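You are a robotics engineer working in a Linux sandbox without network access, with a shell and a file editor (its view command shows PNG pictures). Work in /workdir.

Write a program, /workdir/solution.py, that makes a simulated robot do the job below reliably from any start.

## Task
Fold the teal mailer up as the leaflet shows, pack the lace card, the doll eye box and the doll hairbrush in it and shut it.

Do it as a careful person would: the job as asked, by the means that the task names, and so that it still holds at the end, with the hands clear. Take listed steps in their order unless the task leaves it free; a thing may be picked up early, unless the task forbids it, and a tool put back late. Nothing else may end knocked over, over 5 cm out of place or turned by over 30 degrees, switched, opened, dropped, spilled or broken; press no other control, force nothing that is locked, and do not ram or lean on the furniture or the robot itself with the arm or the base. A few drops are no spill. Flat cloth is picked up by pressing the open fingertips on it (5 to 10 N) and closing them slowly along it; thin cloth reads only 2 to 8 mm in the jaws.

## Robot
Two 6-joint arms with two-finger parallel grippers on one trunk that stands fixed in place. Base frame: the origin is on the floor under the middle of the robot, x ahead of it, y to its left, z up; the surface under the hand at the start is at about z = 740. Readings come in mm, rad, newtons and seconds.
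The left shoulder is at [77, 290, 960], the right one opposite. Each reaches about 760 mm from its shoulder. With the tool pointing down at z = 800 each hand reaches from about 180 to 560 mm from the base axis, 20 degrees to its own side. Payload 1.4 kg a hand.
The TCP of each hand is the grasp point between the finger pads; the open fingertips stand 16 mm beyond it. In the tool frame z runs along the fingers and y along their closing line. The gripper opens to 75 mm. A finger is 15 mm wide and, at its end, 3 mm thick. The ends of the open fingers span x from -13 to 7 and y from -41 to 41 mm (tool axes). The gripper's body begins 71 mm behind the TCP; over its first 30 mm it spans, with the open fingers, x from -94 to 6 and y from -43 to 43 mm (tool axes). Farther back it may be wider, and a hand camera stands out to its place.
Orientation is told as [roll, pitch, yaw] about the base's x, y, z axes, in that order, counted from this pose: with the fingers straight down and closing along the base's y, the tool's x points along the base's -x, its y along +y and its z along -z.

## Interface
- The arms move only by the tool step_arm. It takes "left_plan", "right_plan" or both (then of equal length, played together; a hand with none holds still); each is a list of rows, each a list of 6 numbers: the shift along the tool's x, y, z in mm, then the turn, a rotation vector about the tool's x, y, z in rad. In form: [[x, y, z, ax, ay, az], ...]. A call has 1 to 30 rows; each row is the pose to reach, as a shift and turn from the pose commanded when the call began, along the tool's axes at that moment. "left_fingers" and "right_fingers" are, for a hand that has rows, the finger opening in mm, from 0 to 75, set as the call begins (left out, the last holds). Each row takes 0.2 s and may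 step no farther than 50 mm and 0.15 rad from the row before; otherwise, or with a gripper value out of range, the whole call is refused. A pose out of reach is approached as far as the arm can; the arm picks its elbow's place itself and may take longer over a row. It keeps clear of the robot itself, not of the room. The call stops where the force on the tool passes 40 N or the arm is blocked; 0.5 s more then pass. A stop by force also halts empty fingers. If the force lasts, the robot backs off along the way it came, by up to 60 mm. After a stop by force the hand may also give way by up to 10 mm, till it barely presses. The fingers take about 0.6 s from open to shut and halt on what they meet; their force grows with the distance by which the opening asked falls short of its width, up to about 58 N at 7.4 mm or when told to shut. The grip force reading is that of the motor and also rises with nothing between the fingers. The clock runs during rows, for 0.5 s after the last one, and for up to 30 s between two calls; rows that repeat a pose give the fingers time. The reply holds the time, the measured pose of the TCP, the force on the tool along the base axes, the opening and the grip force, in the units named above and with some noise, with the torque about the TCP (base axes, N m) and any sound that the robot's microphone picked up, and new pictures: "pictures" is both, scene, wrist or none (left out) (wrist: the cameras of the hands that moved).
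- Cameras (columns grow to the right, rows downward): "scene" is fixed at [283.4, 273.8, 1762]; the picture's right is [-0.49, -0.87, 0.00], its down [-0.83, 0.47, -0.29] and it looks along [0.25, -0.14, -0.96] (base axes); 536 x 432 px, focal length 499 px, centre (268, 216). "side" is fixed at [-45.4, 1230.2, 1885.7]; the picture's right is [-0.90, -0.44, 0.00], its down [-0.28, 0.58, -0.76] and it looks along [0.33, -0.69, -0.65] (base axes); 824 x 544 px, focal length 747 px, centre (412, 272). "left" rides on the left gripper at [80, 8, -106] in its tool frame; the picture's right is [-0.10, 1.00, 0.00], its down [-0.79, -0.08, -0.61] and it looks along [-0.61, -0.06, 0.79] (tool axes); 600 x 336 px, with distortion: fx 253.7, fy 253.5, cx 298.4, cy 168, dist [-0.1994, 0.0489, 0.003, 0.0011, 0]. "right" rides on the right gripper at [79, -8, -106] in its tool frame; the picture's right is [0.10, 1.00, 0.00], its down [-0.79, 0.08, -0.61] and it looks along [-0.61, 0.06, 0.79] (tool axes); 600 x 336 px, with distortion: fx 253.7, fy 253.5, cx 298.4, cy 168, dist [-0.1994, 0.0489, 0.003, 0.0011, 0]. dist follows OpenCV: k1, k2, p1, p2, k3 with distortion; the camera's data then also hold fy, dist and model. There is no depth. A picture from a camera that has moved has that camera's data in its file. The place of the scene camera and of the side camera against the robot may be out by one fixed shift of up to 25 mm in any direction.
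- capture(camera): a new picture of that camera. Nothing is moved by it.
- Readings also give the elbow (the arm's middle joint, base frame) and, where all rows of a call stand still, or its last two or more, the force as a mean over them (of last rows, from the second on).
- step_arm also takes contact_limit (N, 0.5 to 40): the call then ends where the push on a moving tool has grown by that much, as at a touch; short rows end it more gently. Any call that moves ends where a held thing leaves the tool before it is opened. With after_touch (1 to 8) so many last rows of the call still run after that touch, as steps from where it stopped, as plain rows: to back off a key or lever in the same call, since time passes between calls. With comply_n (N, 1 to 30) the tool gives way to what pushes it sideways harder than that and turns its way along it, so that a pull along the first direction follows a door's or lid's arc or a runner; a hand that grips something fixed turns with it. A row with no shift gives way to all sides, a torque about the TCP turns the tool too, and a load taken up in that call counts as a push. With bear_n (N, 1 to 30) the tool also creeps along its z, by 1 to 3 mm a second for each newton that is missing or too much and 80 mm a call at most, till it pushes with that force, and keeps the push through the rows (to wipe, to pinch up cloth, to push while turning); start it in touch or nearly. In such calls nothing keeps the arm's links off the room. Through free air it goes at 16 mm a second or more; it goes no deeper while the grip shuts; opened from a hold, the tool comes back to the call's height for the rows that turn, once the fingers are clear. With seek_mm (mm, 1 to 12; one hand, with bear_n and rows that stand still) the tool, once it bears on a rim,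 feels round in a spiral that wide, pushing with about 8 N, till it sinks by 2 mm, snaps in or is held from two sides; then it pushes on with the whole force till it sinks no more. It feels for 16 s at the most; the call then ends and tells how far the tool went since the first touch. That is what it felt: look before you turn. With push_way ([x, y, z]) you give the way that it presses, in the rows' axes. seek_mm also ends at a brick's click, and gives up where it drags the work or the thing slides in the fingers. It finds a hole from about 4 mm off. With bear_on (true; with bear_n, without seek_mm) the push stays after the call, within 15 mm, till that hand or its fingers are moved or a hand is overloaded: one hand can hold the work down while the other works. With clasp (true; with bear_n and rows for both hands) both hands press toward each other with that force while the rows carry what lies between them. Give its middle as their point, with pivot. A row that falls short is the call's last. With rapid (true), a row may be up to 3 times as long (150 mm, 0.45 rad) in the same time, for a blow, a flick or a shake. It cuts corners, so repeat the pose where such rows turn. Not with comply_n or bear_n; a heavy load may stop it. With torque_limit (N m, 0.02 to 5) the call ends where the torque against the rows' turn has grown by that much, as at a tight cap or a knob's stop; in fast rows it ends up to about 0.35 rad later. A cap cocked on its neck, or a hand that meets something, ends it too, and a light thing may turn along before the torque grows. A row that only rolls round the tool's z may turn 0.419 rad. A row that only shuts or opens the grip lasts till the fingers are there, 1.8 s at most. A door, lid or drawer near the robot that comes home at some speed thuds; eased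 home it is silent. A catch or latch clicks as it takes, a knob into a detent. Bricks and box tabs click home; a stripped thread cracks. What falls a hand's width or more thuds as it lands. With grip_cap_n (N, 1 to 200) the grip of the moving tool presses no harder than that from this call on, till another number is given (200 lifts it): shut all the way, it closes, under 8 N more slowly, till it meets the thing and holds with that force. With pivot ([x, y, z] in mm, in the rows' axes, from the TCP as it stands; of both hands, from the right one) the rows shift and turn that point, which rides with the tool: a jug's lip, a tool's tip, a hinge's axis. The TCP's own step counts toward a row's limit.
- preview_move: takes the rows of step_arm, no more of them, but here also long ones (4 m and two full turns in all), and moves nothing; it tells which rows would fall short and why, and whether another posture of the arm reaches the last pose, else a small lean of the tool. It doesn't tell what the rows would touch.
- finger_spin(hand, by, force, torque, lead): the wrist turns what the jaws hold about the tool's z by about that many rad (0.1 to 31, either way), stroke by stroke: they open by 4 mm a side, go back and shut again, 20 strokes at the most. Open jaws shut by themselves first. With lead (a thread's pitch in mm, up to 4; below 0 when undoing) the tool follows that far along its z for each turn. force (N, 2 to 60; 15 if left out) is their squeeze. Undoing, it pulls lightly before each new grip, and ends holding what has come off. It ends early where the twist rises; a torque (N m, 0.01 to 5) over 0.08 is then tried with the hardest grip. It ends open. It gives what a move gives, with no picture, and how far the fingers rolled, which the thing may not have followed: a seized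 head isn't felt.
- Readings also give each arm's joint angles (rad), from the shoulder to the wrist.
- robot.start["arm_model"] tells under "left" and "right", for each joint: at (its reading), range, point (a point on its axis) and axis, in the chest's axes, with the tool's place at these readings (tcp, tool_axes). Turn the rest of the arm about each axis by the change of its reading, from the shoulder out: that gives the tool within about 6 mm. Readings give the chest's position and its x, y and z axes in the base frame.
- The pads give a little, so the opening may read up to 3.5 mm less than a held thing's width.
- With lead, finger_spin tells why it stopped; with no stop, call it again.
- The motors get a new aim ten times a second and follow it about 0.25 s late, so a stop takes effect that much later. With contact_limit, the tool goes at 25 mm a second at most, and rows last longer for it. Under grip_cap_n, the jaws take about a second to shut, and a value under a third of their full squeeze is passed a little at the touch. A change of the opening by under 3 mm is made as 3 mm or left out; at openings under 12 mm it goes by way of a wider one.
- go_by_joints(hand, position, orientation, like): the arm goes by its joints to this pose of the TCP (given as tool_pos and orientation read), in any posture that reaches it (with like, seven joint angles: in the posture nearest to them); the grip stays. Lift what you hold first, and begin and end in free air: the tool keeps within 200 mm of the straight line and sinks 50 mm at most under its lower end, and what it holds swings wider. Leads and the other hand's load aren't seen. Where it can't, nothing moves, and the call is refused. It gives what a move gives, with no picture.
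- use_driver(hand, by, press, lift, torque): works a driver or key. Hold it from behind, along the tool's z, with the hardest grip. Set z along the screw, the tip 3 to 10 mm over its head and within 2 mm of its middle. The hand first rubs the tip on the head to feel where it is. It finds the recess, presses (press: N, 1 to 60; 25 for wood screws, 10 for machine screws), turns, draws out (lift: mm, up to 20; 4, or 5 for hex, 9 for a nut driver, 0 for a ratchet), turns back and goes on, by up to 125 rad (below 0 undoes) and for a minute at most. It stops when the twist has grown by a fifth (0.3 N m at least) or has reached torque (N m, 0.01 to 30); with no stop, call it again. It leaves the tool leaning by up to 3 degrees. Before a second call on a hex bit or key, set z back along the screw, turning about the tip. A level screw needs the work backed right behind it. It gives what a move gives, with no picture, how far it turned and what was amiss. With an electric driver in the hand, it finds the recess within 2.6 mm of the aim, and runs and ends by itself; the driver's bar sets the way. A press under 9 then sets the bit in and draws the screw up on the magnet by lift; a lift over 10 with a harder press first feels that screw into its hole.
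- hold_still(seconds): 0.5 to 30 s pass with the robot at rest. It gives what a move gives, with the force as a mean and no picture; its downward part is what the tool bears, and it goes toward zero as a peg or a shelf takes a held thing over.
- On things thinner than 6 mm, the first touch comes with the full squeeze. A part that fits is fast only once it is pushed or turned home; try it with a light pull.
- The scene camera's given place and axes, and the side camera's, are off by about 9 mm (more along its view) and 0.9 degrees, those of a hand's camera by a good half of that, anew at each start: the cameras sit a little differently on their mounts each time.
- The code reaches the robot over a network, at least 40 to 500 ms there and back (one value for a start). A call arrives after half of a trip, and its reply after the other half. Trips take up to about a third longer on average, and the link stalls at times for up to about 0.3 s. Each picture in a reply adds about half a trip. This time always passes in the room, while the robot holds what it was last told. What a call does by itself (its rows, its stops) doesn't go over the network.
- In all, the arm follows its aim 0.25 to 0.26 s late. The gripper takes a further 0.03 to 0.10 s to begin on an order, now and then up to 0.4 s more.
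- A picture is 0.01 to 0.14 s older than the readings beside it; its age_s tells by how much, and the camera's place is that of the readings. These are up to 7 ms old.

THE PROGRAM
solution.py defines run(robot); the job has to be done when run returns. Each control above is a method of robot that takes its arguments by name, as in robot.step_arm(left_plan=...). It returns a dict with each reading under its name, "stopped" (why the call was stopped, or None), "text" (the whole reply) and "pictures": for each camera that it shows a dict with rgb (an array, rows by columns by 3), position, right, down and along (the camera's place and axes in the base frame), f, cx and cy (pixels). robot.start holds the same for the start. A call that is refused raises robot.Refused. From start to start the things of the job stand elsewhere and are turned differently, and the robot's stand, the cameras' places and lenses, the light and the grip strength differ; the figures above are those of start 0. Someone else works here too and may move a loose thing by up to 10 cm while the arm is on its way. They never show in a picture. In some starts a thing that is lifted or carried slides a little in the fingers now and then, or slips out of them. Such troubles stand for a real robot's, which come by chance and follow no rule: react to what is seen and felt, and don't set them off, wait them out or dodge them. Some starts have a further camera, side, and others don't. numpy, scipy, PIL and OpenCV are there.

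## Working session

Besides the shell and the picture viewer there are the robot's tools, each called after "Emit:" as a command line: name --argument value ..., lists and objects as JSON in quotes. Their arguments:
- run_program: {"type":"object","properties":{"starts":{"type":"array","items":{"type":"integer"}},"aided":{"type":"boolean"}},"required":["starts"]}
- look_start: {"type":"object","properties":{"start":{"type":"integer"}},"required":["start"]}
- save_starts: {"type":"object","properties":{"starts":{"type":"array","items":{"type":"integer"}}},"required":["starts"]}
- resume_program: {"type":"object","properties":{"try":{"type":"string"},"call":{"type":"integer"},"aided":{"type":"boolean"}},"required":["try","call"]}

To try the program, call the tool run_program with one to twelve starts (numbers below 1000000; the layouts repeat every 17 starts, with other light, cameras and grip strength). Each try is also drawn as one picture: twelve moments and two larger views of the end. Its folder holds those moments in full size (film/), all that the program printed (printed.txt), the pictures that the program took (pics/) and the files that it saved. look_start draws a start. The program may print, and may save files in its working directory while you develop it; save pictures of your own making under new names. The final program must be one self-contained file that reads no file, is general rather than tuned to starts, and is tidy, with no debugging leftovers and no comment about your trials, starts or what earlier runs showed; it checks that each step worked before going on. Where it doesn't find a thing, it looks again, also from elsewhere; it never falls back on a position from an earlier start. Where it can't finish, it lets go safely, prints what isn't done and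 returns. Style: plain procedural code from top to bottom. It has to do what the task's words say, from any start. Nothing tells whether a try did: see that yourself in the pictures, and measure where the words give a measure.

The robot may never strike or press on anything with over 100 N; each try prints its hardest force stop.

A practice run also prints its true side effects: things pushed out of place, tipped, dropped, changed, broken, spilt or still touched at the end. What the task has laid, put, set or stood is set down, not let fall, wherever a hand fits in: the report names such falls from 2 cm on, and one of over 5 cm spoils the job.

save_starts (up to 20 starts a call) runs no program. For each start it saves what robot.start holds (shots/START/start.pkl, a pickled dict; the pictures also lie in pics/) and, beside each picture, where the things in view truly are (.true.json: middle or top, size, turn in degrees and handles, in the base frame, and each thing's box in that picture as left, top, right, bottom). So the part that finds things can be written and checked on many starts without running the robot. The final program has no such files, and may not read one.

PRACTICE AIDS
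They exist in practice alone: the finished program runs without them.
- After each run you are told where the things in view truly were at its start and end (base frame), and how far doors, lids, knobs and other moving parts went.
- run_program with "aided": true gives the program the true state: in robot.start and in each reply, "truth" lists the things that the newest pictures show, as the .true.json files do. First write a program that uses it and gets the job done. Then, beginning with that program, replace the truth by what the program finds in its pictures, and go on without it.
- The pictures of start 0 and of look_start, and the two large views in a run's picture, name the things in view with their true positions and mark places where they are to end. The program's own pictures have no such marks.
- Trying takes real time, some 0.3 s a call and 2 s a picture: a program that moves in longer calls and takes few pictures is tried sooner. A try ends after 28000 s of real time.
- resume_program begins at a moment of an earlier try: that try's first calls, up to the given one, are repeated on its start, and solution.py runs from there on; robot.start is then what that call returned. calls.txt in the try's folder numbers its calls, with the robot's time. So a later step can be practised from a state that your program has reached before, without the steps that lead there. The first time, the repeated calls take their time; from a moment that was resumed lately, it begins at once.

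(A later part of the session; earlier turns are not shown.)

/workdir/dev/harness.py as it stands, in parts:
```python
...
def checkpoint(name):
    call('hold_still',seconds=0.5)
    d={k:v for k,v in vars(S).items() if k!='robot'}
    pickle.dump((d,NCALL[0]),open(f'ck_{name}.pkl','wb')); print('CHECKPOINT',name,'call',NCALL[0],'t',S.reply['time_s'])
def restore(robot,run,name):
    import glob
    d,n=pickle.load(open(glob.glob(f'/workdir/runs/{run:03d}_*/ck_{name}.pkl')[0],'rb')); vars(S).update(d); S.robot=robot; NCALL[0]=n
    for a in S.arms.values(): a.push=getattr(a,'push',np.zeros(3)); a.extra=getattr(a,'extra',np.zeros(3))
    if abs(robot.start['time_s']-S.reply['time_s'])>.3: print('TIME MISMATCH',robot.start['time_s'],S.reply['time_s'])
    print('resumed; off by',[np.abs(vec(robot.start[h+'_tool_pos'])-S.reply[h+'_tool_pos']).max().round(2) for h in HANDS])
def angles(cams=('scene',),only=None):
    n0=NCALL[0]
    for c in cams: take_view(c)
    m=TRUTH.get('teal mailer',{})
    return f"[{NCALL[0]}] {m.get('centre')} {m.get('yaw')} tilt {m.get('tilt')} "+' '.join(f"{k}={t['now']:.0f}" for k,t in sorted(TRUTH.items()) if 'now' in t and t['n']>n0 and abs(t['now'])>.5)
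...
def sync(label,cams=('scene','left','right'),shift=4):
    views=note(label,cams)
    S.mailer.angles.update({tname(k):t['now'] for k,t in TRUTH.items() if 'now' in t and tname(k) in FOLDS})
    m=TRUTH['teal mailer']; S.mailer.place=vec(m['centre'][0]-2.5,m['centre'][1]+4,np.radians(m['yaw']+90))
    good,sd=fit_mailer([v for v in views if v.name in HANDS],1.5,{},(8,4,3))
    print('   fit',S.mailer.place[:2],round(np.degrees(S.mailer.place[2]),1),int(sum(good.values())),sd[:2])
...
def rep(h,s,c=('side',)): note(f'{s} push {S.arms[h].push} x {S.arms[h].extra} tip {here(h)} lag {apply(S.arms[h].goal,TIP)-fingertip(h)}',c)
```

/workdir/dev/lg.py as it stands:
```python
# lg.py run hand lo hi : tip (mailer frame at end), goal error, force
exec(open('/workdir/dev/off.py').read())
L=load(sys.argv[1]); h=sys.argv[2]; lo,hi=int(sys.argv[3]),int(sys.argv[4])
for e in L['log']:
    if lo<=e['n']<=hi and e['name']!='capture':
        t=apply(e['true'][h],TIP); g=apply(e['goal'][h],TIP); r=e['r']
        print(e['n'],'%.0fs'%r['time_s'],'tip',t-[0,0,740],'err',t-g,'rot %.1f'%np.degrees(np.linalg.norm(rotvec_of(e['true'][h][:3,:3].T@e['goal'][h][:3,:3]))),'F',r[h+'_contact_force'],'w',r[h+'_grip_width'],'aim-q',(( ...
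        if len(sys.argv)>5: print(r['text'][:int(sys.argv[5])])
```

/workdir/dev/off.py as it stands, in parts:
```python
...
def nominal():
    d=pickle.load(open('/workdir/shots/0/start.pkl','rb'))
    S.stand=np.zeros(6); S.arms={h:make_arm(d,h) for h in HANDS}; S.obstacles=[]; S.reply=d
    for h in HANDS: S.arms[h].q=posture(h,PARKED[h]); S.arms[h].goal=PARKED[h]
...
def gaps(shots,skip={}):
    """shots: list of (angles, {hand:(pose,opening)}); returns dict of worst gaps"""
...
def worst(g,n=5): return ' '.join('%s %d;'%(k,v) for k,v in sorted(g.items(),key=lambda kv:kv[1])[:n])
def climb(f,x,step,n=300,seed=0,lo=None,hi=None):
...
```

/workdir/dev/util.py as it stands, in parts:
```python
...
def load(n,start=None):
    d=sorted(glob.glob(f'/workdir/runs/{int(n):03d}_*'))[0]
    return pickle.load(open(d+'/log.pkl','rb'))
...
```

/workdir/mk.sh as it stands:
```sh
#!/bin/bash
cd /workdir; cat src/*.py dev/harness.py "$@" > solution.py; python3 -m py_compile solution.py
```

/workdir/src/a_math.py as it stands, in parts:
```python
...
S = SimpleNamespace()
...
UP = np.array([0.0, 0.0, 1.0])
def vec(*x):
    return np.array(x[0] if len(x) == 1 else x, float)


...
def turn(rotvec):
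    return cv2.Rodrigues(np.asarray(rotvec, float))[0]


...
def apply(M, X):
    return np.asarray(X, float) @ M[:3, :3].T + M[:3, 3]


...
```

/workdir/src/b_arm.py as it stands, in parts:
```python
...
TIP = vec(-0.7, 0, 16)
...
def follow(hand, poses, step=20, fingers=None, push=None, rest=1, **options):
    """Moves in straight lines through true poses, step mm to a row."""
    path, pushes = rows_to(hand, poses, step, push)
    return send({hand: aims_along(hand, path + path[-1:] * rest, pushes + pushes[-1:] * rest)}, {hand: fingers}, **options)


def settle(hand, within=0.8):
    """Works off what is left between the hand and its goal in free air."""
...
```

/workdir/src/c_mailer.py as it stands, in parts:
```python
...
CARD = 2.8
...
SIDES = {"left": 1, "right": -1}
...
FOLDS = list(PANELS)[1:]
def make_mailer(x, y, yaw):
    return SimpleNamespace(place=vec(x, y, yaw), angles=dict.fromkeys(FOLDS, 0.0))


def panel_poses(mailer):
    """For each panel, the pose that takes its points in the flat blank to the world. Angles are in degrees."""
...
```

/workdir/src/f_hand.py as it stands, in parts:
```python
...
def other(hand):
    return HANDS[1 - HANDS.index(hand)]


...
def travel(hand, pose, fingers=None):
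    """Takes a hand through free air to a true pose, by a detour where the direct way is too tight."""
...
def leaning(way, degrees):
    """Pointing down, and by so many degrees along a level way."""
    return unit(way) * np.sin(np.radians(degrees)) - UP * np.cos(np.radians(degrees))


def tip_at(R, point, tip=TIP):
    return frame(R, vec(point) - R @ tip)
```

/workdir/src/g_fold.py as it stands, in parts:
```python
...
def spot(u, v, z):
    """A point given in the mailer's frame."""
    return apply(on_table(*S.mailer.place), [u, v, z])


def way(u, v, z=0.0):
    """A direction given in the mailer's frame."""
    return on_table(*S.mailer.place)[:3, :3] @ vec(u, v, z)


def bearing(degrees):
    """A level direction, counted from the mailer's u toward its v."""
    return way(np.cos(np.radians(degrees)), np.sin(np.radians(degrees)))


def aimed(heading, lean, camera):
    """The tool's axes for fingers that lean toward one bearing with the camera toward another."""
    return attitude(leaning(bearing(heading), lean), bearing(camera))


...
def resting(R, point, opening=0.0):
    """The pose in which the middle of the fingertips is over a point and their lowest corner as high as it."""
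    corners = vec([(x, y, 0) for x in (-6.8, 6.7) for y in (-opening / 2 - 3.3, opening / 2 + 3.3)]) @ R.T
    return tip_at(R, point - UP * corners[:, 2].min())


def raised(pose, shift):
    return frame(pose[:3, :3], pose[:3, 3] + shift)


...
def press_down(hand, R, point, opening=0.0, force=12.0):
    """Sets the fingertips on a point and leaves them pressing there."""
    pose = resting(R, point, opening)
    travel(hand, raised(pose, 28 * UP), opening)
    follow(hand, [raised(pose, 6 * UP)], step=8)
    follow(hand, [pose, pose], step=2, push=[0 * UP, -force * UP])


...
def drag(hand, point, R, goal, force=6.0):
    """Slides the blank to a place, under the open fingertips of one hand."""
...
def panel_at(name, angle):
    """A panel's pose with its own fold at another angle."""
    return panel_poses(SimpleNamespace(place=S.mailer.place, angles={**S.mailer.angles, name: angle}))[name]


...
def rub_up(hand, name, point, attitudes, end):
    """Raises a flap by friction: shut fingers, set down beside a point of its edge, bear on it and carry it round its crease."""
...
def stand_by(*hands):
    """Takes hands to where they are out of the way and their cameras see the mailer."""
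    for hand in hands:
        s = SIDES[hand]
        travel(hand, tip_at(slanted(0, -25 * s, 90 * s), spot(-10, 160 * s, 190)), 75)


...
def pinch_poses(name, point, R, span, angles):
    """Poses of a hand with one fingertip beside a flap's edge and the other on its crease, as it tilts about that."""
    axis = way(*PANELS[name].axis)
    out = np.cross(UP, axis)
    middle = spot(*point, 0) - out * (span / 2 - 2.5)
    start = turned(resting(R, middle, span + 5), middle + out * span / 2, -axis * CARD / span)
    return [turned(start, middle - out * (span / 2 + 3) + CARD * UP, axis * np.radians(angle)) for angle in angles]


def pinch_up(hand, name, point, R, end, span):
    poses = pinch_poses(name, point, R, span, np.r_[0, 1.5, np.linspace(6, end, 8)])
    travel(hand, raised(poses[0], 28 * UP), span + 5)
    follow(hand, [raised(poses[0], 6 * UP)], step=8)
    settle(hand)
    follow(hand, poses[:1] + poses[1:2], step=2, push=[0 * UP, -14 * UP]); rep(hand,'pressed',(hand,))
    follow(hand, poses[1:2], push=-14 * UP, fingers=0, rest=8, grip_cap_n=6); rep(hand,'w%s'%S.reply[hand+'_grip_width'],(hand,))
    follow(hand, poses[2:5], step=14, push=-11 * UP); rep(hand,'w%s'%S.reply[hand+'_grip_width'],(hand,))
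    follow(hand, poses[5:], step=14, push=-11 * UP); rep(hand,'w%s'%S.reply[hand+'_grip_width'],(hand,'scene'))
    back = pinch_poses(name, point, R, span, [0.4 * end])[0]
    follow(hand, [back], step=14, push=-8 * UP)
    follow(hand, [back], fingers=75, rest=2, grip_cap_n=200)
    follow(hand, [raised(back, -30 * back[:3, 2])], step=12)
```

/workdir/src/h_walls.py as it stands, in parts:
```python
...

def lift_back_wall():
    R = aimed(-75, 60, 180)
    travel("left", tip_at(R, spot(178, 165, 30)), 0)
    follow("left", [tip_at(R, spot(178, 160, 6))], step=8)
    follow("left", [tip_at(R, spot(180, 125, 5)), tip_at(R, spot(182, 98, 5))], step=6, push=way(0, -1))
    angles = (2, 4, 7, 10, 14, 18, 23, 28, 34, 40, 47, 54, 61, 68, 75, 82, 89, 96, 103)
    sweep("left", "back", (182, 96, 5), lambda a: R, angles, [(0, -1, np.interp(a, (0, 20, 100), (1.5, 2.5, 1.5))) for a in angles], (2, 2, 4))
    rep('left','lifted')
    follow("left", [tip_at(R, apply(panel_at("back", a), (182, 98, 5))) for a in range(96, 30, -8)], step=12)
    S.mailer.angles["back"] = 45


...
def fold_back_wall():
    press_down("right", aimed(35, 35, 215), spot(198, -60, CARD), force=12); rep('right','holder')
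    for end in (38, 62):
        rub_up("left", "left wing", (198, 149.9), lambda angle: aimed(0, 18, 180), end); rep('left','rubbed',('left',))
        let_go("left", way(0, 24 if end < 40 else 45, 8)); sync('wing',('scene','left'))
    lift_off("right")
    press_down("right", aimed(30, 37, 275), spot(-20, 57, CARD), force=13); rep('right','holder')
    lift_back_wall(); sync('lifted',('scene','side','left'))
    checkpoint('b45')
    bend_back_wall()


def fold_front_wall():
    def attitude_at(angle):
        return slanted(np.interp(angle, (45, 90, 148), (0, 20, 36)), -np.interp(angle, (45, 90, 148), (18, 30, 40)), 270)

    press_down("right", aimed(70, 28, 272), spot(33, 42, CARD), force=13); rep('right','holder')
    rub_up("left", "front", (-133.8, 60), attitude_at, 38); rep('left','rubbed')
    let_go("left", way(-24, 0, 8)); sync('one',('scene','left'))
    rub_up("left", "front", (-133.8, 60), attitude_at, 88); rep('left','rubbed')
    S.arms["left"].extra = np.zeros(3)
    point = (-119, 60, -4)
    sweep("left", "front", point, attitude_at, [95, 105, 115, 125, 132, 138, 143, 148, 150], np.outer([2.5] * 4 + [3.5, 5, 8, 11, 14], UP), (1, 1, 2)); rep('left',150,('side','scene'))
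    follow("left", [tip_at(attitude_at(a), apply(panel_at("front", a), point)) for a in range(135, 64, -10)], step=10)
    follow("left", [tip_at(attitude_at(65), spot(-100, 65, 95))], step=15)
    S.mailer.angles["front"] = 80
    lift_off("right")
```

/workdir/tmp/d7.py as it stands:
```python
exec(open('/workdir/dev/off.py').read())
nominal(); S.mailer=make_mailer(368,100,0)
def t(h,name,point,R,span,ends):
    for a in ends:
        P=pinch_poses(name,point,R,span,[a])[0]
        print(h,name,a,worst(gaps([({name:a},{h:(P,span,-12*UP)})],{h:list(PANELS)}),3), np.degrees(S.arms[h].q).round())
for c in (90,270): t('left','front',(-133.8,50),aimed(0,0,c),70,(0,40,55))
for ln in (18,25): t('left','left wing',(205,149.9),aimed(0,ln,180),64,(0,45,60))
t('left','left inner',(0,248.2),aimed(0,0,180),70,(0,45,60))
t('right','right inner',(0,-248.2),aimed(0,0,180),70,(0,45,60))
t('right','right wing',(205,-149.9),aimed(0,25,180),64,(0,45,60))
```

```bash
cd /workdir
sed -i '/^for c in/,$d' tmp/d7.py; cat >> tmp/d7.py <<'E'
for ln in (10,20,30): t('right','right inner',(0,-248.2),aimed(0,ln,180),70,(0,35,45,55))
for ln in (0,15): t('left','right inner',(0,-248.2),aimed(0,ln,180),70,(0,45,55))
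for ln in (25,32): t('left','left wing',(205,149.9),aimed(0,ln,180),64,(0,55,62))
E
python3 tmp/d7.py
```

```text
right right inner 0 right table 50; right plat aim 51; right:right inner 54; [ 29.  34. 112.  22.  93.  29.]
right right inner 35 right lim 25; right lim aim 36; right table 40; [ 42.  53.  79.  63. 121.  44.]
right right inner 45 right lim 9; right lim aim 23; right table 33; [ 45.  63.  64.  78. 127.  50.]
right right inner 55 right reach -99; [ 45.  63.  64.  78. 127.  50.]
right right inner 0 right plat aim 24; right plat 48; right table 48; [ 32.  29. 123.   8.  99.  31.]
right right inner 35 right lim 37; right table 39; right plat aim 41; [ 46.  47.  91.  50. 127.  43.]
right right inner 45 right lim 22; right table 32; right:right outer 34; [ 48.  56.  78.  65. 133.  48.]
right right inner 55 right lim 4; right lim aim 19; right table 23; [ 51.  67.  61.  83. 138.  55.]
right right inner 0 right plat aim 2; right plat 34; right lim 41; [ 35.  25. 133.  -6. 105.  32.]
right right inner 35 right plat aim 21; right plat 34; right table 36; [ 49.  42. 102.  37. 133.  40.]
right right inner 45 right plat aim 26; right table 29; right:right outer 32; [ 51.  50.  90.  52. 139.  45.]
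right right inner 55 right lim 18; right table 21; right:right outer 24; [ 54.  60.  76.  69. 144.  52.]
left right inner 0 left reach -99; [-36.  -3.  97.  85.  90.  -7.]
left right inner 45 left table 32; left:right outer 35; left:right back ear 39; [39. 49. 94.  5. 58. 48.]
left right inner 55 left table 24; left:right outer 26; left:right back ear 31; [ 36.  49. 102. -10.  50.  50.]
left right inner 0 left lim 31; left lim aim 35; left plat aim 44; [ 54.  68.  47.  57. 104.  53.]
left right inner 45 left plat aim 28; left table 32; left:right outer 35; [ 43.  42. 110. -16.  72.  55.]
left right inner 55 left table 24; left:right outer 26; left plat aim 30; [ 40.  44. 117. -32.  65.  59.]
left left wing 0 left table 47; left:left wing 51; left:lid 53; [ 9. 52. 80. 21. 91.  9.]
left left wing 55 left table 23; left:lid 25; left lim 29; [ 27.  78.  36.  59. 147.  12.]
left left wing 62 left reach -99; [ 27.  78.  36.  59. 147.  12.]
left left wing 0 left table 44; left:left outer 47; left:left back ear 47; [ 9. 48. 91.  7. 93.  9.]
left left wing 55 left table 21; left:lid 23; left lim 30; [ 28.  67.  62.  33. 148.   2.]
left left wing 62 left table 15; left:lid 17; left lim 24; [ 29.  72.  55.  38. 154.   2.]
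```

```bash
cd /workdir && python3 - <<'E'
s=open('src/g_fold.py').read()
i=s.index("def pinch_up(")
s=s[:i]+'''def pinch_up(hand, name, point, R, end, span):
    """Raises a flat flap: pinches it between its edge and its crease and tilts the hand. Tells whether the pinch held."""
    poses = pinch_poses(name, point, R, span, np.r_[0, 1.5, np.linspace(6, end, 8), 0.62 * end])
    travel(hand, raised(poses[0], 28 * UP), span + 5)
    follow(hand, [raised(poses[0], 6 * UP)], step=8)
    settle(hand)
    follow(hand, poses[:2], step=2, push=[0 * UP, -14 * UP])
    follow(hand, poses[1:2], push=-14 * UP, fingers=0, rest=8, grip_cap_n=6)
    follow(hand, poses[2:-1], step=14, push=-11 * UP)
    held = S.reply[hand + "_grip_width"] > span - 14
    rep(hand,'w%s'%S.reply[hand+'_grip_width'],(hand,))
    follow(hand, poses[-1:], step=14, push=-8 * UP)
    follow(hand, poses[-1:], push=-8 * UP, fingers=75, rest=1, grip_cap_n=200)
    follow(hand, [poses[-1], raised(poses[-1], -30 * poses[-1][:3, 2])], step=12)
    S.mailer.angles[name] = (0.57 * end - 7) * held
    return held
'''
open('src/g_fold.py','w').write(s)
s=open('src/h_walls.py').read()
a=s.index('    press_down("right", aimed(35, 35, 215)'); b=s.index('    press_down("right", aimed(30, 37, 275)')
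s=s[:a]+s[b:]
a=s.index('    rub_up("left", "front", (-133.8, 60), attitude_at, 38)'); b=s.index('    rub_up("left", "front", (-133.8, 60), attitude_at, 88)')
s=s[:a]+s[b:]
s=s.replace('def lift_back_wall():','''def crease_flaps():
    pinch_up("right", "right inner", (0, -248.2), aimed(0, 20, 180), 48, 70)
    stand_by("right")
    pinch_up("left", "front", (-133.8, 50), aimed(0, 0, 90), 42, 70)
    pinch_up("left", "left inner", (0, 248.2), aimed(0, 0, 180), 55, 70)
    pinch_up("left", "left wing", (205, 149.9), aimed(0, 28, 180), 60, 64)
    stand_by("left")


def lift_back_wall():''')
s=s.replace("    checkpoint('b45')\n","")
open('src/h_walls.py','w').write(s)
E
cat > dev/e9.py <<'E'
def main(robot):
    restore(robot,12,'placed')
    crease_flaps(); sync('creased'); checkpoint('creased')
    fold_back_wall(); stand_by('left','right'); sync('back')
    checkpoint('back')
    drag('left',spot(-12,0,CARD),aimed(0,10,90),vec(382,100,0),12); stand_by('left','right'); sync('dragged')
    checkpoint('dragged')
    fold_front_wall(); stand_by('left','right'); sync('front')
    checkpoint('front')
E
./mk.sh dev/e9.py
```

```text
(no output)
```

Emit:
resume_program --try "012_start5" --call 102 --aided true

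```text
start 5: the program ran to its end; ended at 452 s after 181 calls; force stops 0; side effects: none; picture: runs/031_start5/film.png
truly, at the start (base frame, mm): teal mailer middle [386.0, 19.0, 741.0], turned -92.0 degrees; lace card middle [515.0, -240.0, 748.0], turned 31.0 degrees; teal mailer inside top [390.0, 19.0, 743.0], turned -92.0 degrees; doll eye box middle [673.0, -175.0, 748.0], turned -64.0 degrees; doll hairbrush middle [595.0, -211.0, 748.0], turned -94.0 degrees; teal mailer front wall middle [288.0, 23.0, 741.0], turned to 0.0 degrees (shut 90.0, open 0.0); teal mailer left front ear middle [293.0, 145.0, 741.0], turned to -0.0 degrees (shut 90.0, open 0.0); teal mailer right front ear middle [285.0, -100.0, 741.0], turned to -0.0 degrees (shut 90.0, open 0.0); teal mailer left outer wall middle [391.0, 154.0, 741.0], turned to 0.0 degrees (shut 90.0, open 0.0); teal mailer right outer wall middle [381.0, -116.0, 741.0], turned to -0.0 degrees (shut 90.0, open 0.0); teal mailer left wall top middle [392.0, 194.0, 741.0], turned to 0.0 degrees (shut 90.0, open 0.0); pinned hair strip middle [335.0, -358.0, 756.0], turned 180.0 degrees; teal mailer back wall middle [484.0, 15.0, 741.0], turned to -0.0 degrees (shut 90.0, open 0.0); pinned hair strip middle [335.0, -646.0, 756.0], turned 0.0 degrees; teal mailer right wall top middle [379.0, -156.0, 741.0], turned to 0.0 degrees (shut 90.0, open 0.0); teal mailer left inner wall middle [393.0, 233.0, 741.0], turned to 0.0 degrees (shut 90.0, open 0.0)
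truly, at the end (base frame, mm): teal mailer middle [386.0, 94.0, 741.0], turned -90.0 degrees; lace card middle [515.0, -240.0, 748.0], turned 31.0 degrees; teal mailer inside top [390.0, 94.0, 743.0], turned -90.0 degrees; doll eye box middle [673.0, -175.0, 748.0], turned -64.0 degrees; doll hairbrush middle [595.0, -211.0, 748.0], turned -94.0 degrees; teal mailer left lid wing middle [468.0, 205.0, 874.0], turned to 26.9 degrees (shut 90.0, open 0.0); teal mailer right lid wing middle [479.0, -21.0, 871.0], turned to 0.0 degrees (shut 90.0, open 0.0); teal mailer left inner wall middle [387.0, 306.0, 754.0], turned to 20.6 degrees (shut 90.0, open 0.0); teal mailer right back ear middle [459.0, -29.0, 775.0], turned to -7.4 degrees (shut 90.0, open 0.0); teal mailer left back ear middle [460.0, 216.0, 775.0], turned to -7.3 degrees (shut 90.0, open 0.0); teal mailer right inner wall middle [385.0, -119.0, 750.0], turned to 14.4 degrees (shut 90.0, open 0.0); teal mailer right wall top middle [385.0, -81.0, 742.0], turned to -0.8 degrees (shut 90.0, open 0.0); teal mailer left wall top middle [387.0, 269.0, 742.0], turned to -0.7 degrees (shut 90.0, open 0.0); teal mailer right outer wall middle [386.0, -41.0, 742.0], turned to 0.1 degrees (shut 90.0, open 0.0); teal mailer left outer wall middle [387.0, 229.0, 742.0], turned to 0.1 degrees (shut 90.0, open 0.0); teal mailer lid middle [479.0, 94.0, 871.0], turned to 0.5 degrees (shut 90.0, open 0.0)
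truly, parts that move: teal mailer front wall turns from 90 (shut) to 0 (open) degrees: 0 at the start, 0 to 13 on the way, 0 at the end; teal mailer left front ear turns from 90 (shut) to 0 (open) degrees: -0 at the start, -0 to 0.2 on the way, 0.1 at the end; teal mailer right front ear turns from 90 (shut) to 0 (open) degrees: -0 at the start, -0 to -0 on the way, 0 at the end; teal mailer left outer wall turns from 90 (shut) to 0 (open) degrees: 0 at the start, -0.1 to 0.2 on the way, 0.1 at the end; teal mailer right outer wall turns from 90 (shut) to 0 (open) degrees: -0 at the start, -0.1 to 0.2 on the way, 0.1 at the end; teal mailer left wall top turns from 90 (shut) to 0 (open) degrees: 0 at the start, -0.8 to 4.9 on the way, -0.7 at the end; teal mailer back wall turns from 90 (shut) to 0 (open) degrees: -0 at the start, -0 to 146 on the way, 76 at the end; teal mailer right wall top turns from 90 (shut) to 0 (open) degrees: 0 at the start, -1.5 to 5.8 on the way, -0.8 at the end
258.9
holder push [ -0.  -0. -13.] x [0. 0. 0.] tip [-24.7  56.5   1.3] lag [4.7 0.5 4.8] [161] [371.0, 97.0, 741.0] -1 t0 Linner=21 F [3 0 0] [ 0  0 13]
lifted push [-1.5 -1.4  0.2] x [ 0.2 -0.1 -0.2] tip [ 28.8  93.2 120.5] lag [ 2.2  2.8 -2.5] [184] [371.0, 96.0, 741.0] -2 t0 back=106 Linner=21 Lwing=30 lid=4 F [ 4  2 -1] [-1  0 16]
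lifted [188] [371.0, 96.0, 741.0] -2 t0 back=46 Linner=21 Lwing=27 F [-5 -1  1] [-1 -1 14]
   fit [368.4  99.6] -1.4 125 [0.7 0.6]
120 push [-0.9 -0.6 -2. ] x [ 0.5 -0.8 -0.5] tip [32.9 72.9 78.1] lag [ 1.  -0.9  3.5] [201] [371.0, 96.0, 741.0] -2 t0 back=118 Linner=21 Lwing=27 lid=2 F [4 2 0] [-1  0 15]
144 push [-0.4 -0.5 -6.4] x [ 0.5 -0.5 -1.6] tip [ 0.8 73.4 55.1] lag [-3.3 -1.4  1.9] [209] [362.0, 95.0, 741.0] 1 t0 back=138 LBear=-3 Linner=21 Lwing=27 lid=2 F [4 0 2] [-3  0 -2]
11 push [ -0.5   0.  -11. ] x [ 0.5 -0.5 -1.6] tip [-1.3 74.3 49.3] lag [ 2.1 -0.9  5.8] [211] [361.0, 95.0, 741.0] 2 t0 back=140 LBear=-8 Linner=21 Lwing=27 F [-1 -3 10] [-4 -1 -1]
13 push [ -0.6   0.  -13. ] x [ 0.5 -0.5 -1.6] tip [-3.6 74.5 45.6] lag [ 2.2 -0.2  3.7] [213] [361.0, 95.0, 741.0] 2 t0 back=144 LBear=-14 Linner=21 Lwing=27 F [ 1 -1 15] [-4 -1 -2]
15 push [ -0.7   0.  -15. ] x [ 0.5 -0.5 -1.6] tip [-5.6 74.6 42.6] lag [ 2.1 -0.2  3. ] [215] [361.0, 95.0, 741.0] 2 t0 back=146 LBear=-20 Linner=21 Lwing=27 F [ 2  0 16] [-4  0 -1]
back [227] [355.0, 93.0, 741.0] 4 t0 LBear=-8 Linner=21 Lwing=27 RBear=-8 Rinner=14 F [3 1 1] [2 1 1]
   fit [351.2  96.3] 3.7 398 [0.5 0.5]
CHECKPOINT back call 228 t 355.8
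dragged [239] [379.0, 95.0, 741.0] 1 t0 LBear=-7 Linner=21 Lwing=27 RBear=-7 Rinner=14 F [-3  0 -1] [-2 -1 -1]
   fit [375.1  98.5] 1.5 384 [0.5 0.5]
CHECKPOINT dragged call 240 t 384.0
holder push [ -0.  -0. -13.] x [0. 0. 0.] tip [27.9 38.1  1.8] lag [5.  4.  4.5] [244] [379.0, 95.0, 741.0] 1 t0 back=78 LBear=-7 Linner=21 Lwing=27 RBear=-7 F [-3 -1 -2] [ 0  0 15]
rubbed push [ 0.9 -1.  -8. ] x [ 0. -1.  0.] tip [-90.6  74.2  53.4] lag [ 22.3 -13.6  24. ] [262] [387.0, 94.0, 741.0] 0 t0 back=76 LBear=-7 Linner=21 Lwing=27 RBear=-7 F [0 0 4] [ 0 -1 14]
150 push [  6.5  -0.8 -10.1] x [-0.4 -1.  -2. ] tip [-3.  80.8 16.8] lag [-10.9 -21.1  18.1] [273] [387.0, 94.0, 741.0] 0 t0 back=76 LBear=-7 Linner=21 Lwing=27 RBear=-7 F [-2 -1  2] [ 0  0 15]
front [282] [386.0, 94.0, 741.0] 0 t0 LBear=-7 Linner=21 Lwing=27 RBear=-7 Rinner=14 F [-4 -1 -1] [-4 -1 -1]
   fit [382.3  97.4] -0.1 394 [0.5 0.5]
CHECKPOINT front call 283 t 452.2
real 135 cpu 8
```

```bash
cd /workdir && head -c 1900 runs/031_start5/printed.txt
```

```text
resumed; off by [np.float64(0.1), np.float64(0.1)]
w66.2 push [ -0.  -0. -11.] x [0. 0. 0.] tip [  -3.3 -200.7   29. ] lag [ 3.2 -1.9  2.7] [110] [370.0, 98.0, 742.0] -1 t0 Rinner=40 Rtop=6 F [ 4 -1  1] [-1 -3 11]
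w40.5 push [ -0.  -0. -11.] x [0. 0. 0.] tip [-84.1  49.1  15. ] lag [-8.4  1.  12.2] [123] [368.0, 98.0, 741.0] -1 t0 Rinner=14 F [-6  3  9] [2 3 0]
w66.4 push [ -0.  -0. -11.] x [0. 0. 0.] tip [ -0.4 197.9  29.6] lag [0.4 2.7 3.5] [136] [372.0, 97.0, 742.0] -1 t0 Linner=49 Ltop=5 Rinner=14 F [-2  2 12] [2 1 0]
w58.7 push [ -0.  -0. -11.] x [0. 0. 0.] tip [205.3 100.1  28.1] lag [-0.3  1.4  6. ] [149] [371.0, 97.0, 742.0] -1 t0 Lwing=58 Rinner=14 F [-5  4 12] [ 1  0 -1]
creased [156] [371.0, 97.0, 742.0] -1 t0 Linner=21 Rinner=14 F [4 0 1] [0 1 0]
   fit [367.4 100.4] -0.8 530 [0.6 0.5]
CHECKPOINT creased call 157 t 258.9
holder push [ -0.  -0. -13.] x [0. 0. 0.] tip [-24.7  56.5   1.3] lag [4.7 0.5 4.8] [161] [371.0, 97.0, 741.0] -1 t0 Linner=21 F [3 0 0] [ 0  0 13]
lifted push [-1.5 -1.4  0.2] x [ 0.2 -0.1 -0.2] tip [ 28.8  93.2 120.5] lag [ 2.2  2.8 -2.5] [184] [371.0, 96.0, 741.0] -2 t0 back=106 Linner=21 Lwing=30 lid=4 F [ 4  2 -1] [-1  0 16]
lifted [188] [371.0, 96.0, 741.0] -2 t0 back=46 Linner=21 Lwing=27 F [-5 -1  1] [-1 -1 14]
   fit [368.4  99.6] -1.4 125 [0.7 0.6]
120 push [-0.9 -0.6 -2. ] x [ 0.5 -0.8 -0.5] tip [32.9 72.9 78.1] lag [ 1.  -0.9  3.5] [201] [371.0, 96.0, 741.0] -2 t0 back=118 Linner=21 Lwing=27 lid=2 F [4 2 0] [-1  0 15]
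144 push [-0.4 -0.5 -6.4] x [ 0.5 -0.5 -1.6] tip [ 0.8 73.4 55.1] lag [-3.3 -1.4  1.9] [209] [362.0, 95.0, 741.0] 1 t0 back=138 LBear=-3 Linner=21 Lwing=27 lid=2 F [4 0 2] [-3  0 -2]
11 push [ -0.5   0.  -11. ] x [ 0.5 -0.5 -1.6] tip [-1.3 74.3 49.3] lag [ 2.1 -0.9  5.8] [211] [361.0, 95.0, 741.0] 2 t0 back=140 LBear=-8 Linner=21 Lwing=27 F [-1 -3 10] [-4 -1 -1]
13 push [ -0.6   0.  -13. ] x [ 0.5 -0.5 -1.6] tip [
```

```bash
cd /workdir && python3 dev/lg.py 31 left 115 123; python3 dev/lg.py 30 left 103 117; python3 - <<'E'
exec(open('/workdir/dev/off.py').read())
for run,ns in ((31,range(117,123)),(30,range(107,114))):
    L=load(str(run))
    for e in L['log']:
        if e['n'] in ns:
            M=e['true']['left']; w=e['r']['left_grip_width']
            print(run,e['n'],e['name'],w,[apply(M,TIP+[0,s*w/2,0])-[0,0,740] for s in (-1,1)],e['r']['left_torque'],e['r']['left_grip_force'])
E
```

```text
115 189s tip [263.3 155.1  27.1] err [-1.7  2.1 -2.3] rot 0.3 F [0.7, 0.9, 1.9] w 75.0 aim-q [ 7 12  1 -1  9 -5] 
116 191s tip [263.3 154.8   6.4] err [-1.7  1.8 -1. ] rot 0.3 F [0.9, -0.5, 1.6] w 75.0 aim-q [ 4 14  4 -5  6  4] 
117 192s tip [263.3 155.3   6.3] err [-1.7  2.3 -1.1] rot 0.6 F [-2.0, 2.2, 0.8] w 75.0 aim-q [  4  12 -13   5   5   0] 
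118 193s tip [265.4 151.3   7.8] err [ 0.3 -1.7  0.4] rot 0.2 F [1.9, -1.4, -1.5] w 75.0 aim-q [  3 -11  -8   3  -1   4] 
119 194s tip [264.4 152.9   6.9] err [-0.6 -0.1 -0.5] rot 0.3 F [2.6, -2.4, -2.5] w 75.0 aim-q [  3 -12   7  -4   7  -3] 
120 197s tip [262.3 154.1   1.7] err [-2.7  1.1 -0.7] rot 0.9 F [-4.6, -0.7, 13.7] w 74.7 aim-q [ -9  48  15 -37 -46  -8] 
121 199s tip [265.6 153.6   1.5] err [ 0.6  0.6 -0.8] rot 0.8 F [0.4, -2.5, 9.9] w 66.1 aim-q [ -7  28  21 -25 -54  -5] 
122 202s tip [282.2 151.8  15. ] err [  8.4  -1.  -12.2] rot 2.6 F [-5.6, 2.6, 9.4] w 40.5 aim-q [  -5   32   -5 -123   -3  -27] 
103 163s tip [263.8 155.   28.1] err [-1.2  2.  -1.3] rot 0.4 F [0.4, -0.1, 2.4] w 75.0 aim-q [ 6 12  7 -8  7 -7] 
104 164s tip [262.6 154.9   6.8] err [-2.5  1.9 -0.6] rot 0.4 F [1.1, 0.6, 0.9] w 75.0 aim-q [ 3 17  3 -8  8  6] 
105 166s tip [262.9 154.9   6.3] err [-2.1  1.9 -1.1] rot 0.8 F [-1.2, 1.5, 0.8] w 75.0 aim-q [-2 10 -8  0  1  4] 
106 167s tip [264.3 152.9   6.7] err [-0.7 -0.1 -0.7] rot 0.4 F [-1.6, -0.1, -1.9] w 75.0 aim-q [ -3 -15  -4 -11  -3  -8] 
107 168s tip [266.1 151.8   8.4] err [ 1.  -1.2  1. ] rot 0.4 F [1.1, -1.8, -1.7] w 75.0 aim-q [ -3 -12  11 -11   5  -4] 
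108 169s tip [263.6 154.4   6.3] err [-1.4  1.4 -1.1] rot 0.2 F [-1.4, 0.9, 2.6] w 75.0 aim-q [-3 10  3 -4  4  3] 
109 171s tip [264.3 153.3   1.5] err [-0.8  0.3 -0.9] rot 0.5 F [-3.9, 1.6, 14.6] w 74.9 aim-q [ -6  48  15 -29 -47  -7] 
111 174s tip [266.2 153.    1.5] err [ 1.2 -0.  -0.9] rot 0.9 F [0.2, -2.7, 10.3] w 66.7 aim-q [ -6  29  20 -20 -52  -1] 
113 176s tip [268.1 153.   10.5] err [ 2.   0.  -1.3] rot 1.1 F [-4.6, 1.0, 10.7] w 66.6 aim-q [-11  45   0 -57 -28 -23] 
115 178s tip [276.9 152.5  23.8] err [ 3.9 -0.4 -2.4] rot 1.2 F [-5.9, 1.1, 12.7] w 66.6 aim-q [  -5   49   -6 -148    3  -38] 
31 117 step_arm 75.0 [array([225.9, 156.1,   5. ]), array([300.8, 154.5,   7.6])] [-0.04, -0.02, -0.03] 0.0
31 118 step_arm 75.0 [array([227.9, 151.8,   6.3]), array([302.8, 150.8,   9.2])] [0.11, 0.04, -0.02] 0.1
31 119 step_arm 75.0 [array([226.9, 153.6,   5.5]), array([301.9, 152.2,   8.3])] [0.01, 0.04, 0.0] 0.0
31 120 step_arm 74.7 [array([225. , 154.8,   1.6]), array([299.6, 153.4,   1.8])] [0.03, -0.55, -0.01] 0.1
31 121 step_arm 66.1 [array([232.6, 154.2,   0.7]), array([298.6, 152.9,   2.4])] [0.12, -0.19, -0.01] 4.5
31 122 step_arm 40.5 [array([266.2, 152.6,  27.3]), array([298.3, 151.1,   2.6])] [0.05, -0.11, 0.04] 0.1
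30 107 step_arm 75.0 [array([228.6, 152.5,   6.8]), array([303.5, 151.1,  10. ])] [0.03, 0.03, 0.01] 0.0
30 108 step_arm 75.0 [array([226.1, 154.8,   4.8]), array([301.1, 153.9,   7.8])] [-0.02, 0.04, -0.06] 0.0
30 109 step_arm 74.9 [array([226.8, 154. ,   1.2]), array([301.7, 152.7,   1.8])] [0.0, -0.54, 0.01] 0.1Traceback (most recent call last):
  File "<stdin>", line 6, in <module>
KeyError: 'left_grip_width'
```

```bash
cd /workdir && python3 - <<'E'
s=open('src/g_fold.py').read()
s=s.replace("np.r_[0, 1.5, np.linspace(6, end, 8), 0.62 * end]","np.r_[0, 0.3, np.linspace(6, end, 8), 0.62 * end]").replace("-14 * UP","-15 * UP").replace("grip_cap_n=6","grip_cap_n=9").replace("step=14, push=-11 * UP","step=14, push=-13 * UP")
s=s.replace("(span / 2 - 2.5)","(span / 2 - 1.5)")
open('src/g_fold.py','w').write(s)
E
cat > tmp/d8.py <<'E'
exec(open('/workdir/dev/off.py').read())
nominal(); S.mailer=make_mailer(378,100,0); S.mailer.angles.update({'left wing':27,'back':79,'front':81,'left inner':21,'right inner':16})
for k in FOLDS:
    if 'ear' in k: S.mailer.angles[k]=-8
side=sys.argv[1]; s=SIDES[side]; mate=other(side)
FLAT=['floor']
def ear(x,wall,H,done):
    h0,l0,c0,h1,l1,c1,r=x; name=f'{side} {wall} ear'; shots=[]; g=1 if wall=='back' else -1
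    for a in (-25,20,60,100,135,165):
        t=np.clip(a/165,0,1); R=aimed(s*(h0+(h1-h0)*t),l0+(l1-l0)*t,s*(c0+(c1-c0)*t)); M=panel_at(name,a)
        hands={side:(tip_at(R,apply(M,(g*(61.5+r),s*136.5,-4))),0,M[:3,2]*2)}
        if H is not None: hands[mate]=(H,0,-12*UP)
        shots.append(({name:max(a,-8)+8,**done},hands))
    return gaps(shots,{side:['floor',name,side+' outer',side+' top'],mate:['floor']})
if __name__=='__main__':
  for wall,h in (('back',-70),('front',-108)):
    for c in (90,180,270):
        c0=c+(h+90)
        x,b=climb(lambda x:ear(x,wall,None,{}),[h,38,c0,h,38,c0,24],[10,6,15,10,6,15,3],n=220,lo=[-170,0,-999]*2+[16],hi=[-10,60,999]*2+[34])
        print(wall,c,x.round(),round(b),worst(ear(x,wall,None,{})))
E
(python3 tmp/d8.py left > tmp/o1.txt &  python3 tmp/d8.py right > tmp/o2.txt; wait); cat tmp/o1.txt tmp/o2.txt
```

```text
back 90 [-86.  60. 146. -69.  35.  62.  23.] -3 left:left wing -1; left:left inner 6; left:back 8; left lim 14; left lim aim 19;
back 180 [-90.  40. 188. -32.  52. 267.  34.] 11 left:back 11; left:left wing 21; left:left front ear 22; left:front 22; left lim 24;
back 270 [-78.  34. 286. -78.  52. 282.  34.] 2 left:left wing 3; left:back 11; left table 13; left:left inner 13; left lim 15;
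front 90 [-77.  21.  95. -99.  17.  87.  34.] 11 left:front 11; left:left front ear 23; left lim 27; left:tuck 30; left lim aim 33;
front 180 [-75.  36. 247. -87.  25. 258.  34.] 7 left:front 8; left:left wing 13; left:left front ear 14; left:left inner 22; left lim 30;
front 270 [ -81.   25.  256. -116.   45.  253.   34.] 12 left:front 12; left:left wing 22; left:left front ear 26; left table 27; left:left inner 28;
back 90 [-73.  56. 163. -13.  32.  96.  34.] 12 right:back 13; right:right back ear 20; right:right wing 24; right:right front ear 28; right:front 30;
back 180 [-99.  51. 177. -34.  54. 239.  34.] 11 right:back 11; right lim 22; right:front 22; right:right wing 26; right:lid 26;
back 270 [-70.  38. 290. -70.  38. 290.  24.] -99 right reach -99;
front 90 [ -74.   33.   87. -130.   40.   72.   34.] 12 right:front 12; right:right front ear 29; right:right wing 30; right:lid 31; right:tuck 32;
front 180 [-93.  29. 228. -10.   0. 233.  34.] 7 right:front 7; right lim 17; right lim aim 23; right:right front ear 24; right:right wing 37;
front 270 [ -69.   20.  241. -122.   43.  246.   34.] 10 right:front 11; right lim 18; right:right wing 22; right lim aim 23; right:right back ear 24;
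```

```bash
cd /workdir && cat > src/i_sides.py <<'E'
# ---------------------------------------------------------------- the ears and the side walls

def rolled(side, outer, bend):
    """The pose of an inner wall with the outer wall at one angle and the two creases above it bent by another in all."""
    top = np.interp(bend, (20, 100, 180), (0, 42, 90))
    angles = {f"{side} outer": outer, f"{side} top": top, f"{side} inner": bend - top}
    return panel_poses(SimpleNamespace(place=S.mailer.place, angles={**S.mailer.angles, **angles}))[f"{side} inner"], angles


def side_steps(side, u=-12, pitch=18):
    """The way of a hand that raises a side wall and rolls it in: (pose, opening, the inner wall's pose, angles)."""
    s, rest, steps = SIDES[side], S.mailer.angles[f"{side} inner"], []
    edge_height = 70 * np.sin(np.radians(rest))
    reach = np.clip((edge_height - 7) / np.sin(np.radians(46)), 10, 22)
    rows = [(0, rest, 54, 0), (4, rest + 4, 54, 0), (9, rest + 8, 54, 0), (15, rest + 11, 54, 0), (22, rest + 14, 54, 0), (30, 38, 54, 0),
            (38, 40, 52, 0), (46, 42, 50, 0), (54, 44, 47, 0), (62, 46, 43, 0), (70, 47, 38, 0), (77, 48, 33, 0), (84, 49, 28, 0), (90, 52, 22, 0),
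            (90, 62, 14, 0), (90, 72, 7, 0), (90, 74, 7, 18), (90, 75, 7, 36), (90, 76, 7, 54), (90, 77, 7, 70), (90, 88, 7, 70), (90, 99, 7, 70),
            (90, 110, 7, 66), (90, 121, 6, 58), (90, 132, 5, 50), (90, 143, 4, 42), (90, 154, 2, 33), (90, 165, 1, 23)]
    for outer, bend, lean, opening in rows:
        M, angles = rolled(side, outer, bend)
        R = turn(way(0, -np.radians(pitch * np.interp(lean, (20, 54), (1, 0))))) @ aimed(-90 * s, lean, 180)
        if outer + bend < 46:
            point = apply(M, (u, 248.2 * s, 0)) + reach * leaning(bearing(-90 * s), 44) - 4 * UP
        else:
            point = apply(M, (u, (248.2 - reach) * s, -3.5))
        steps.append((tip_at(R, point + R[:, 1] * np.sign(R[:, 1] @ way(0, s, -1)) * opening / 2), opening, M, angles))
    return steps
E
cat > tmp/d9.py <<'E'
exec(open('/workdir/dev/off.py').read())
nominal(); S.mailer=make_mailer(378,100,0); S.mailer.angles.update({'left wing':27,'back':77,'front':79,'left inner':21,'right inner':16})
def set_ears(a):
    for k in FOLDS:
        if 'ear' in k: S.mailer.angles[k]=a
def ear(x,side,wall,H=None,done={},r=15):
    s=SIDES[side]; mate=other(side)
    h0,l0,c0,h1,l1,c1=x; name=f'{side} {wall} ear'; shots=[]; g=1 if wall=='back' else -1
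    for a in (-25,20,60,100,135,165):
        t=np.clip(a/165,0,1); R=aimed(s*(h0+(h1-h0)*t),l0+(l1-l0)*t,s*(c0+(c1-c0)*t)); M=panel_at(name,a)
        hands={side:(tip_at(R,apply(M,(g*(61.5+r),s*136.5,-4))),0,M[:3,2]*2)}
        if H is not None: hands[mate]=(H,0,-12*UP)
        shots.append(({**done,name:max(a,-8)+8},hands))
    return gaps(shots,{side:['floor',name,side+' outer',side+' top'],mate:['floor']})
def merge(*gs):
    o={}
    for g in gs:
        for k,v in g.items(): o[k]=min(o.get(k,999),v)
    return o
def sidewall(side,H=None,done={},**k):
    shots=[]
    for pose,op,M,ang in side_steps(side,**k)[::2]:
        hands={side:(pose,op,M[:3,2]*3)}
        if H is not None: hands[other(side)]=(H,0,-12*UP)
        shots.append(({**done,**ang},hands))
    return gaps(shots,{side:['floor']+[side+n for n in(' outer',' top',' inner',' front ear',' back ear')],other(side):['floor']})
E
cat > tmp/d10.py <<'E'
exec(open('/workdir/tmp/d9.py').read())
set_ears(-8)
wall=sys.argv[1]; x0={'front':[-80,25,90,-105,30,90],'back':[-90,45,185,-35,52,245]}[wall]
f=lambda x:merge(ear(x,'left',wall),ear(x,'right',wall))
print(worst(f(x0),7))
x,b=climb(f,x0,[10,6,15,10,6,15],n=250,lo=[-170,0,-999]*2,hi=[-10,60,999]*2); print(wall,x.round(),b,worst(f(x),7))
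set_ears(88)
side={'front':'left','back':'right'}[wall]
for u in (-5,-15):
  for p in (10,18,26): print(side,u,p,worst(sidewall(side,u=u,pitch=p),6))
E
(python3 tmp/d10.py front > tmp/o1.txt &  python3 tmp/d10.py back > tmp/o2.txt; wait); cat tmp/o1.txt tmp/o2.txt
```

```text
left:left front ear 8; right:right front ear 8; left:left wing 9; left:front 10; right:front 10; left:lid 20; left:tuck 21;
front [ -64.   30.   96. -104.   28.   82.] 6.955445051989733 left:front 11; right:front 11; left:left front ear 15; right:right front ear 15; left lim 16; left:left wing 20; left lim aim 22;
left -5 10 left:left wing -1; left:tuck 8; left:left top 16; left:left outer 16; left:lid 18; left lim 20;
left -5 18 left:left wing 10; left:left top 14; left:left outer 15; left:left inner 18; left lim 20; left:left front ear 21;
left -5 26 left:left top 12; left:left outer 12; left:left front ear 16; left:left inner 17; left lim 20; left:left wing 21;
left -15 10 left:left wing 7; left:left top 16; left:left outer 16; left:tuck 18; left:left inner 20; left lim 21;
left -15 18 left:left top 14; left:left outer 15; left:left wing 17; left:left front ear 18; left:left inner 18; left lim 21;
left -15 26 left:left top 12; left:left outer 12; left:left front ear 14; left:left inner 17; left lim 21; left:left wing 22;
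right:back 11; left:back 11; right:front 12; left:front 12; right:right back ear 14; left:left back ear 14; right lim 18;
back [-100.   44.  188.  -33.   48.  250.] 6.384157905731949 right:back 11; left:back 11; right lim 14; left:left wing 17; right lim aim 19; right:right back ear 20; left:left back ear 20;
right -5 10 right:right top 11; right:right outer 12; right:right inner 15; right:right wing 16; right:lid 17; right:right front ear 20;
right -5 18 right:right top 10; right:right outer 10; right:right inner 14; right:right front ear 16; right table 21; right:right back ear 27;
right -5 26 right:right top 8; right:right outer 8; right:right front ear 12; right:right inner 13; right table 21; right:right back ear 30;
right -15 10 right:right top 11; right:right outer 12; right:right inner 15; right:right front ear 17; right table 21; right:right back ear 25;
right -15 18 right:right top 10; right:right outer 10; right:right front ear 13; right:right inner 14; right table 21; right:right back ear 30;
right -15 26 right:right top 8; right:right outer 8; right:right front ear 10; right:right inner 13; right table 21; right:front 25;
```

```bash
cd /workdir && cat > tmp/d11.py <<'E'
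exec(open('/workdir/tmp/d9.py').read())
side=sys.argv[1]; s=SIDES[side]
EF=[-70,29,94,-104,28,84]; EB=[-98,44,188,-33,48,250]
def f(x):
    u,v,hd,ln,c=x; H=resting(aimed(s*hd,ln,s*c),spot(u,s*v,CARD))
    set_ears(-8)
    if side=='left': S.mailer.angles.update({'right front ear':88,'right back ear':88})
    a=merge(ear(EB,side,'back',H),ear(EF,side,'front',H,{side+' back ear':88}))
    set_ears(88)
    b=sidewall(side,H,{'left outer':90,'left top':90,'left inner':90} if side=='right' else {})
    g=merge(a,b); return {k:v for k,v in g.items() if not k.startswith(side)}
for x0 in ([-10,-10,50,25,180],[-10,-10,70,25,270],[-10,-10,50,25,90]):
    x,b=climb(f,x0,[6,6,15,6,20],n=130,lo=[-25,-30,-180,0,-999],hi=[0,15,180,50,999]); print(side,x.round(),round(b),worst(f(x),7))
E
(python3 tmp/d11.py left > tmp/o1.txt &  python3 tmp/d11.py right > tmp/o2.txt; wait); cat tmp/o1.txt tmp/o2.txt
```

```text
left [ -8. -29.  45.  20. 194.] 13 right:right front ear 15; mate 19; right:lid 22; right:right wing 26; right:right back ear 27; right:back 28; right:left inner 30;
left [ -3. -22.  82.  37. 260.] 7 right:right back ear 10; mate 10; right:right front ear 14; right:front 23; right:left inner 25; right:right outer 32; right:right top 32;
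left [ -2. -30.  24.  18. 167.] 12 mate 15; right:right front ear 16; right:lid 19; right:right back ear 22; right:back 26; right:right wing 26; right:left inner 27;
right [-19. -27.  40.  17. 189.] 7 mate 11; left:left top 12; left:left inner 13; left:left outer 17; left:left front ear 18; guard 18; left:right inner 25;
right [  0. -25.  68.  35. 260.] 2 mate 5; left:left top 9; left:left inner 9; left:front 12; left:left outer 13; left:left front ear 14; left:right inner 20;
right [  0. -19.  33.  19. 168.] 7 mate 11; left:left inner 15; left:left top 15; left:lid 16; left:left outer 19; left:tuck 20; left:right inner 21;
```

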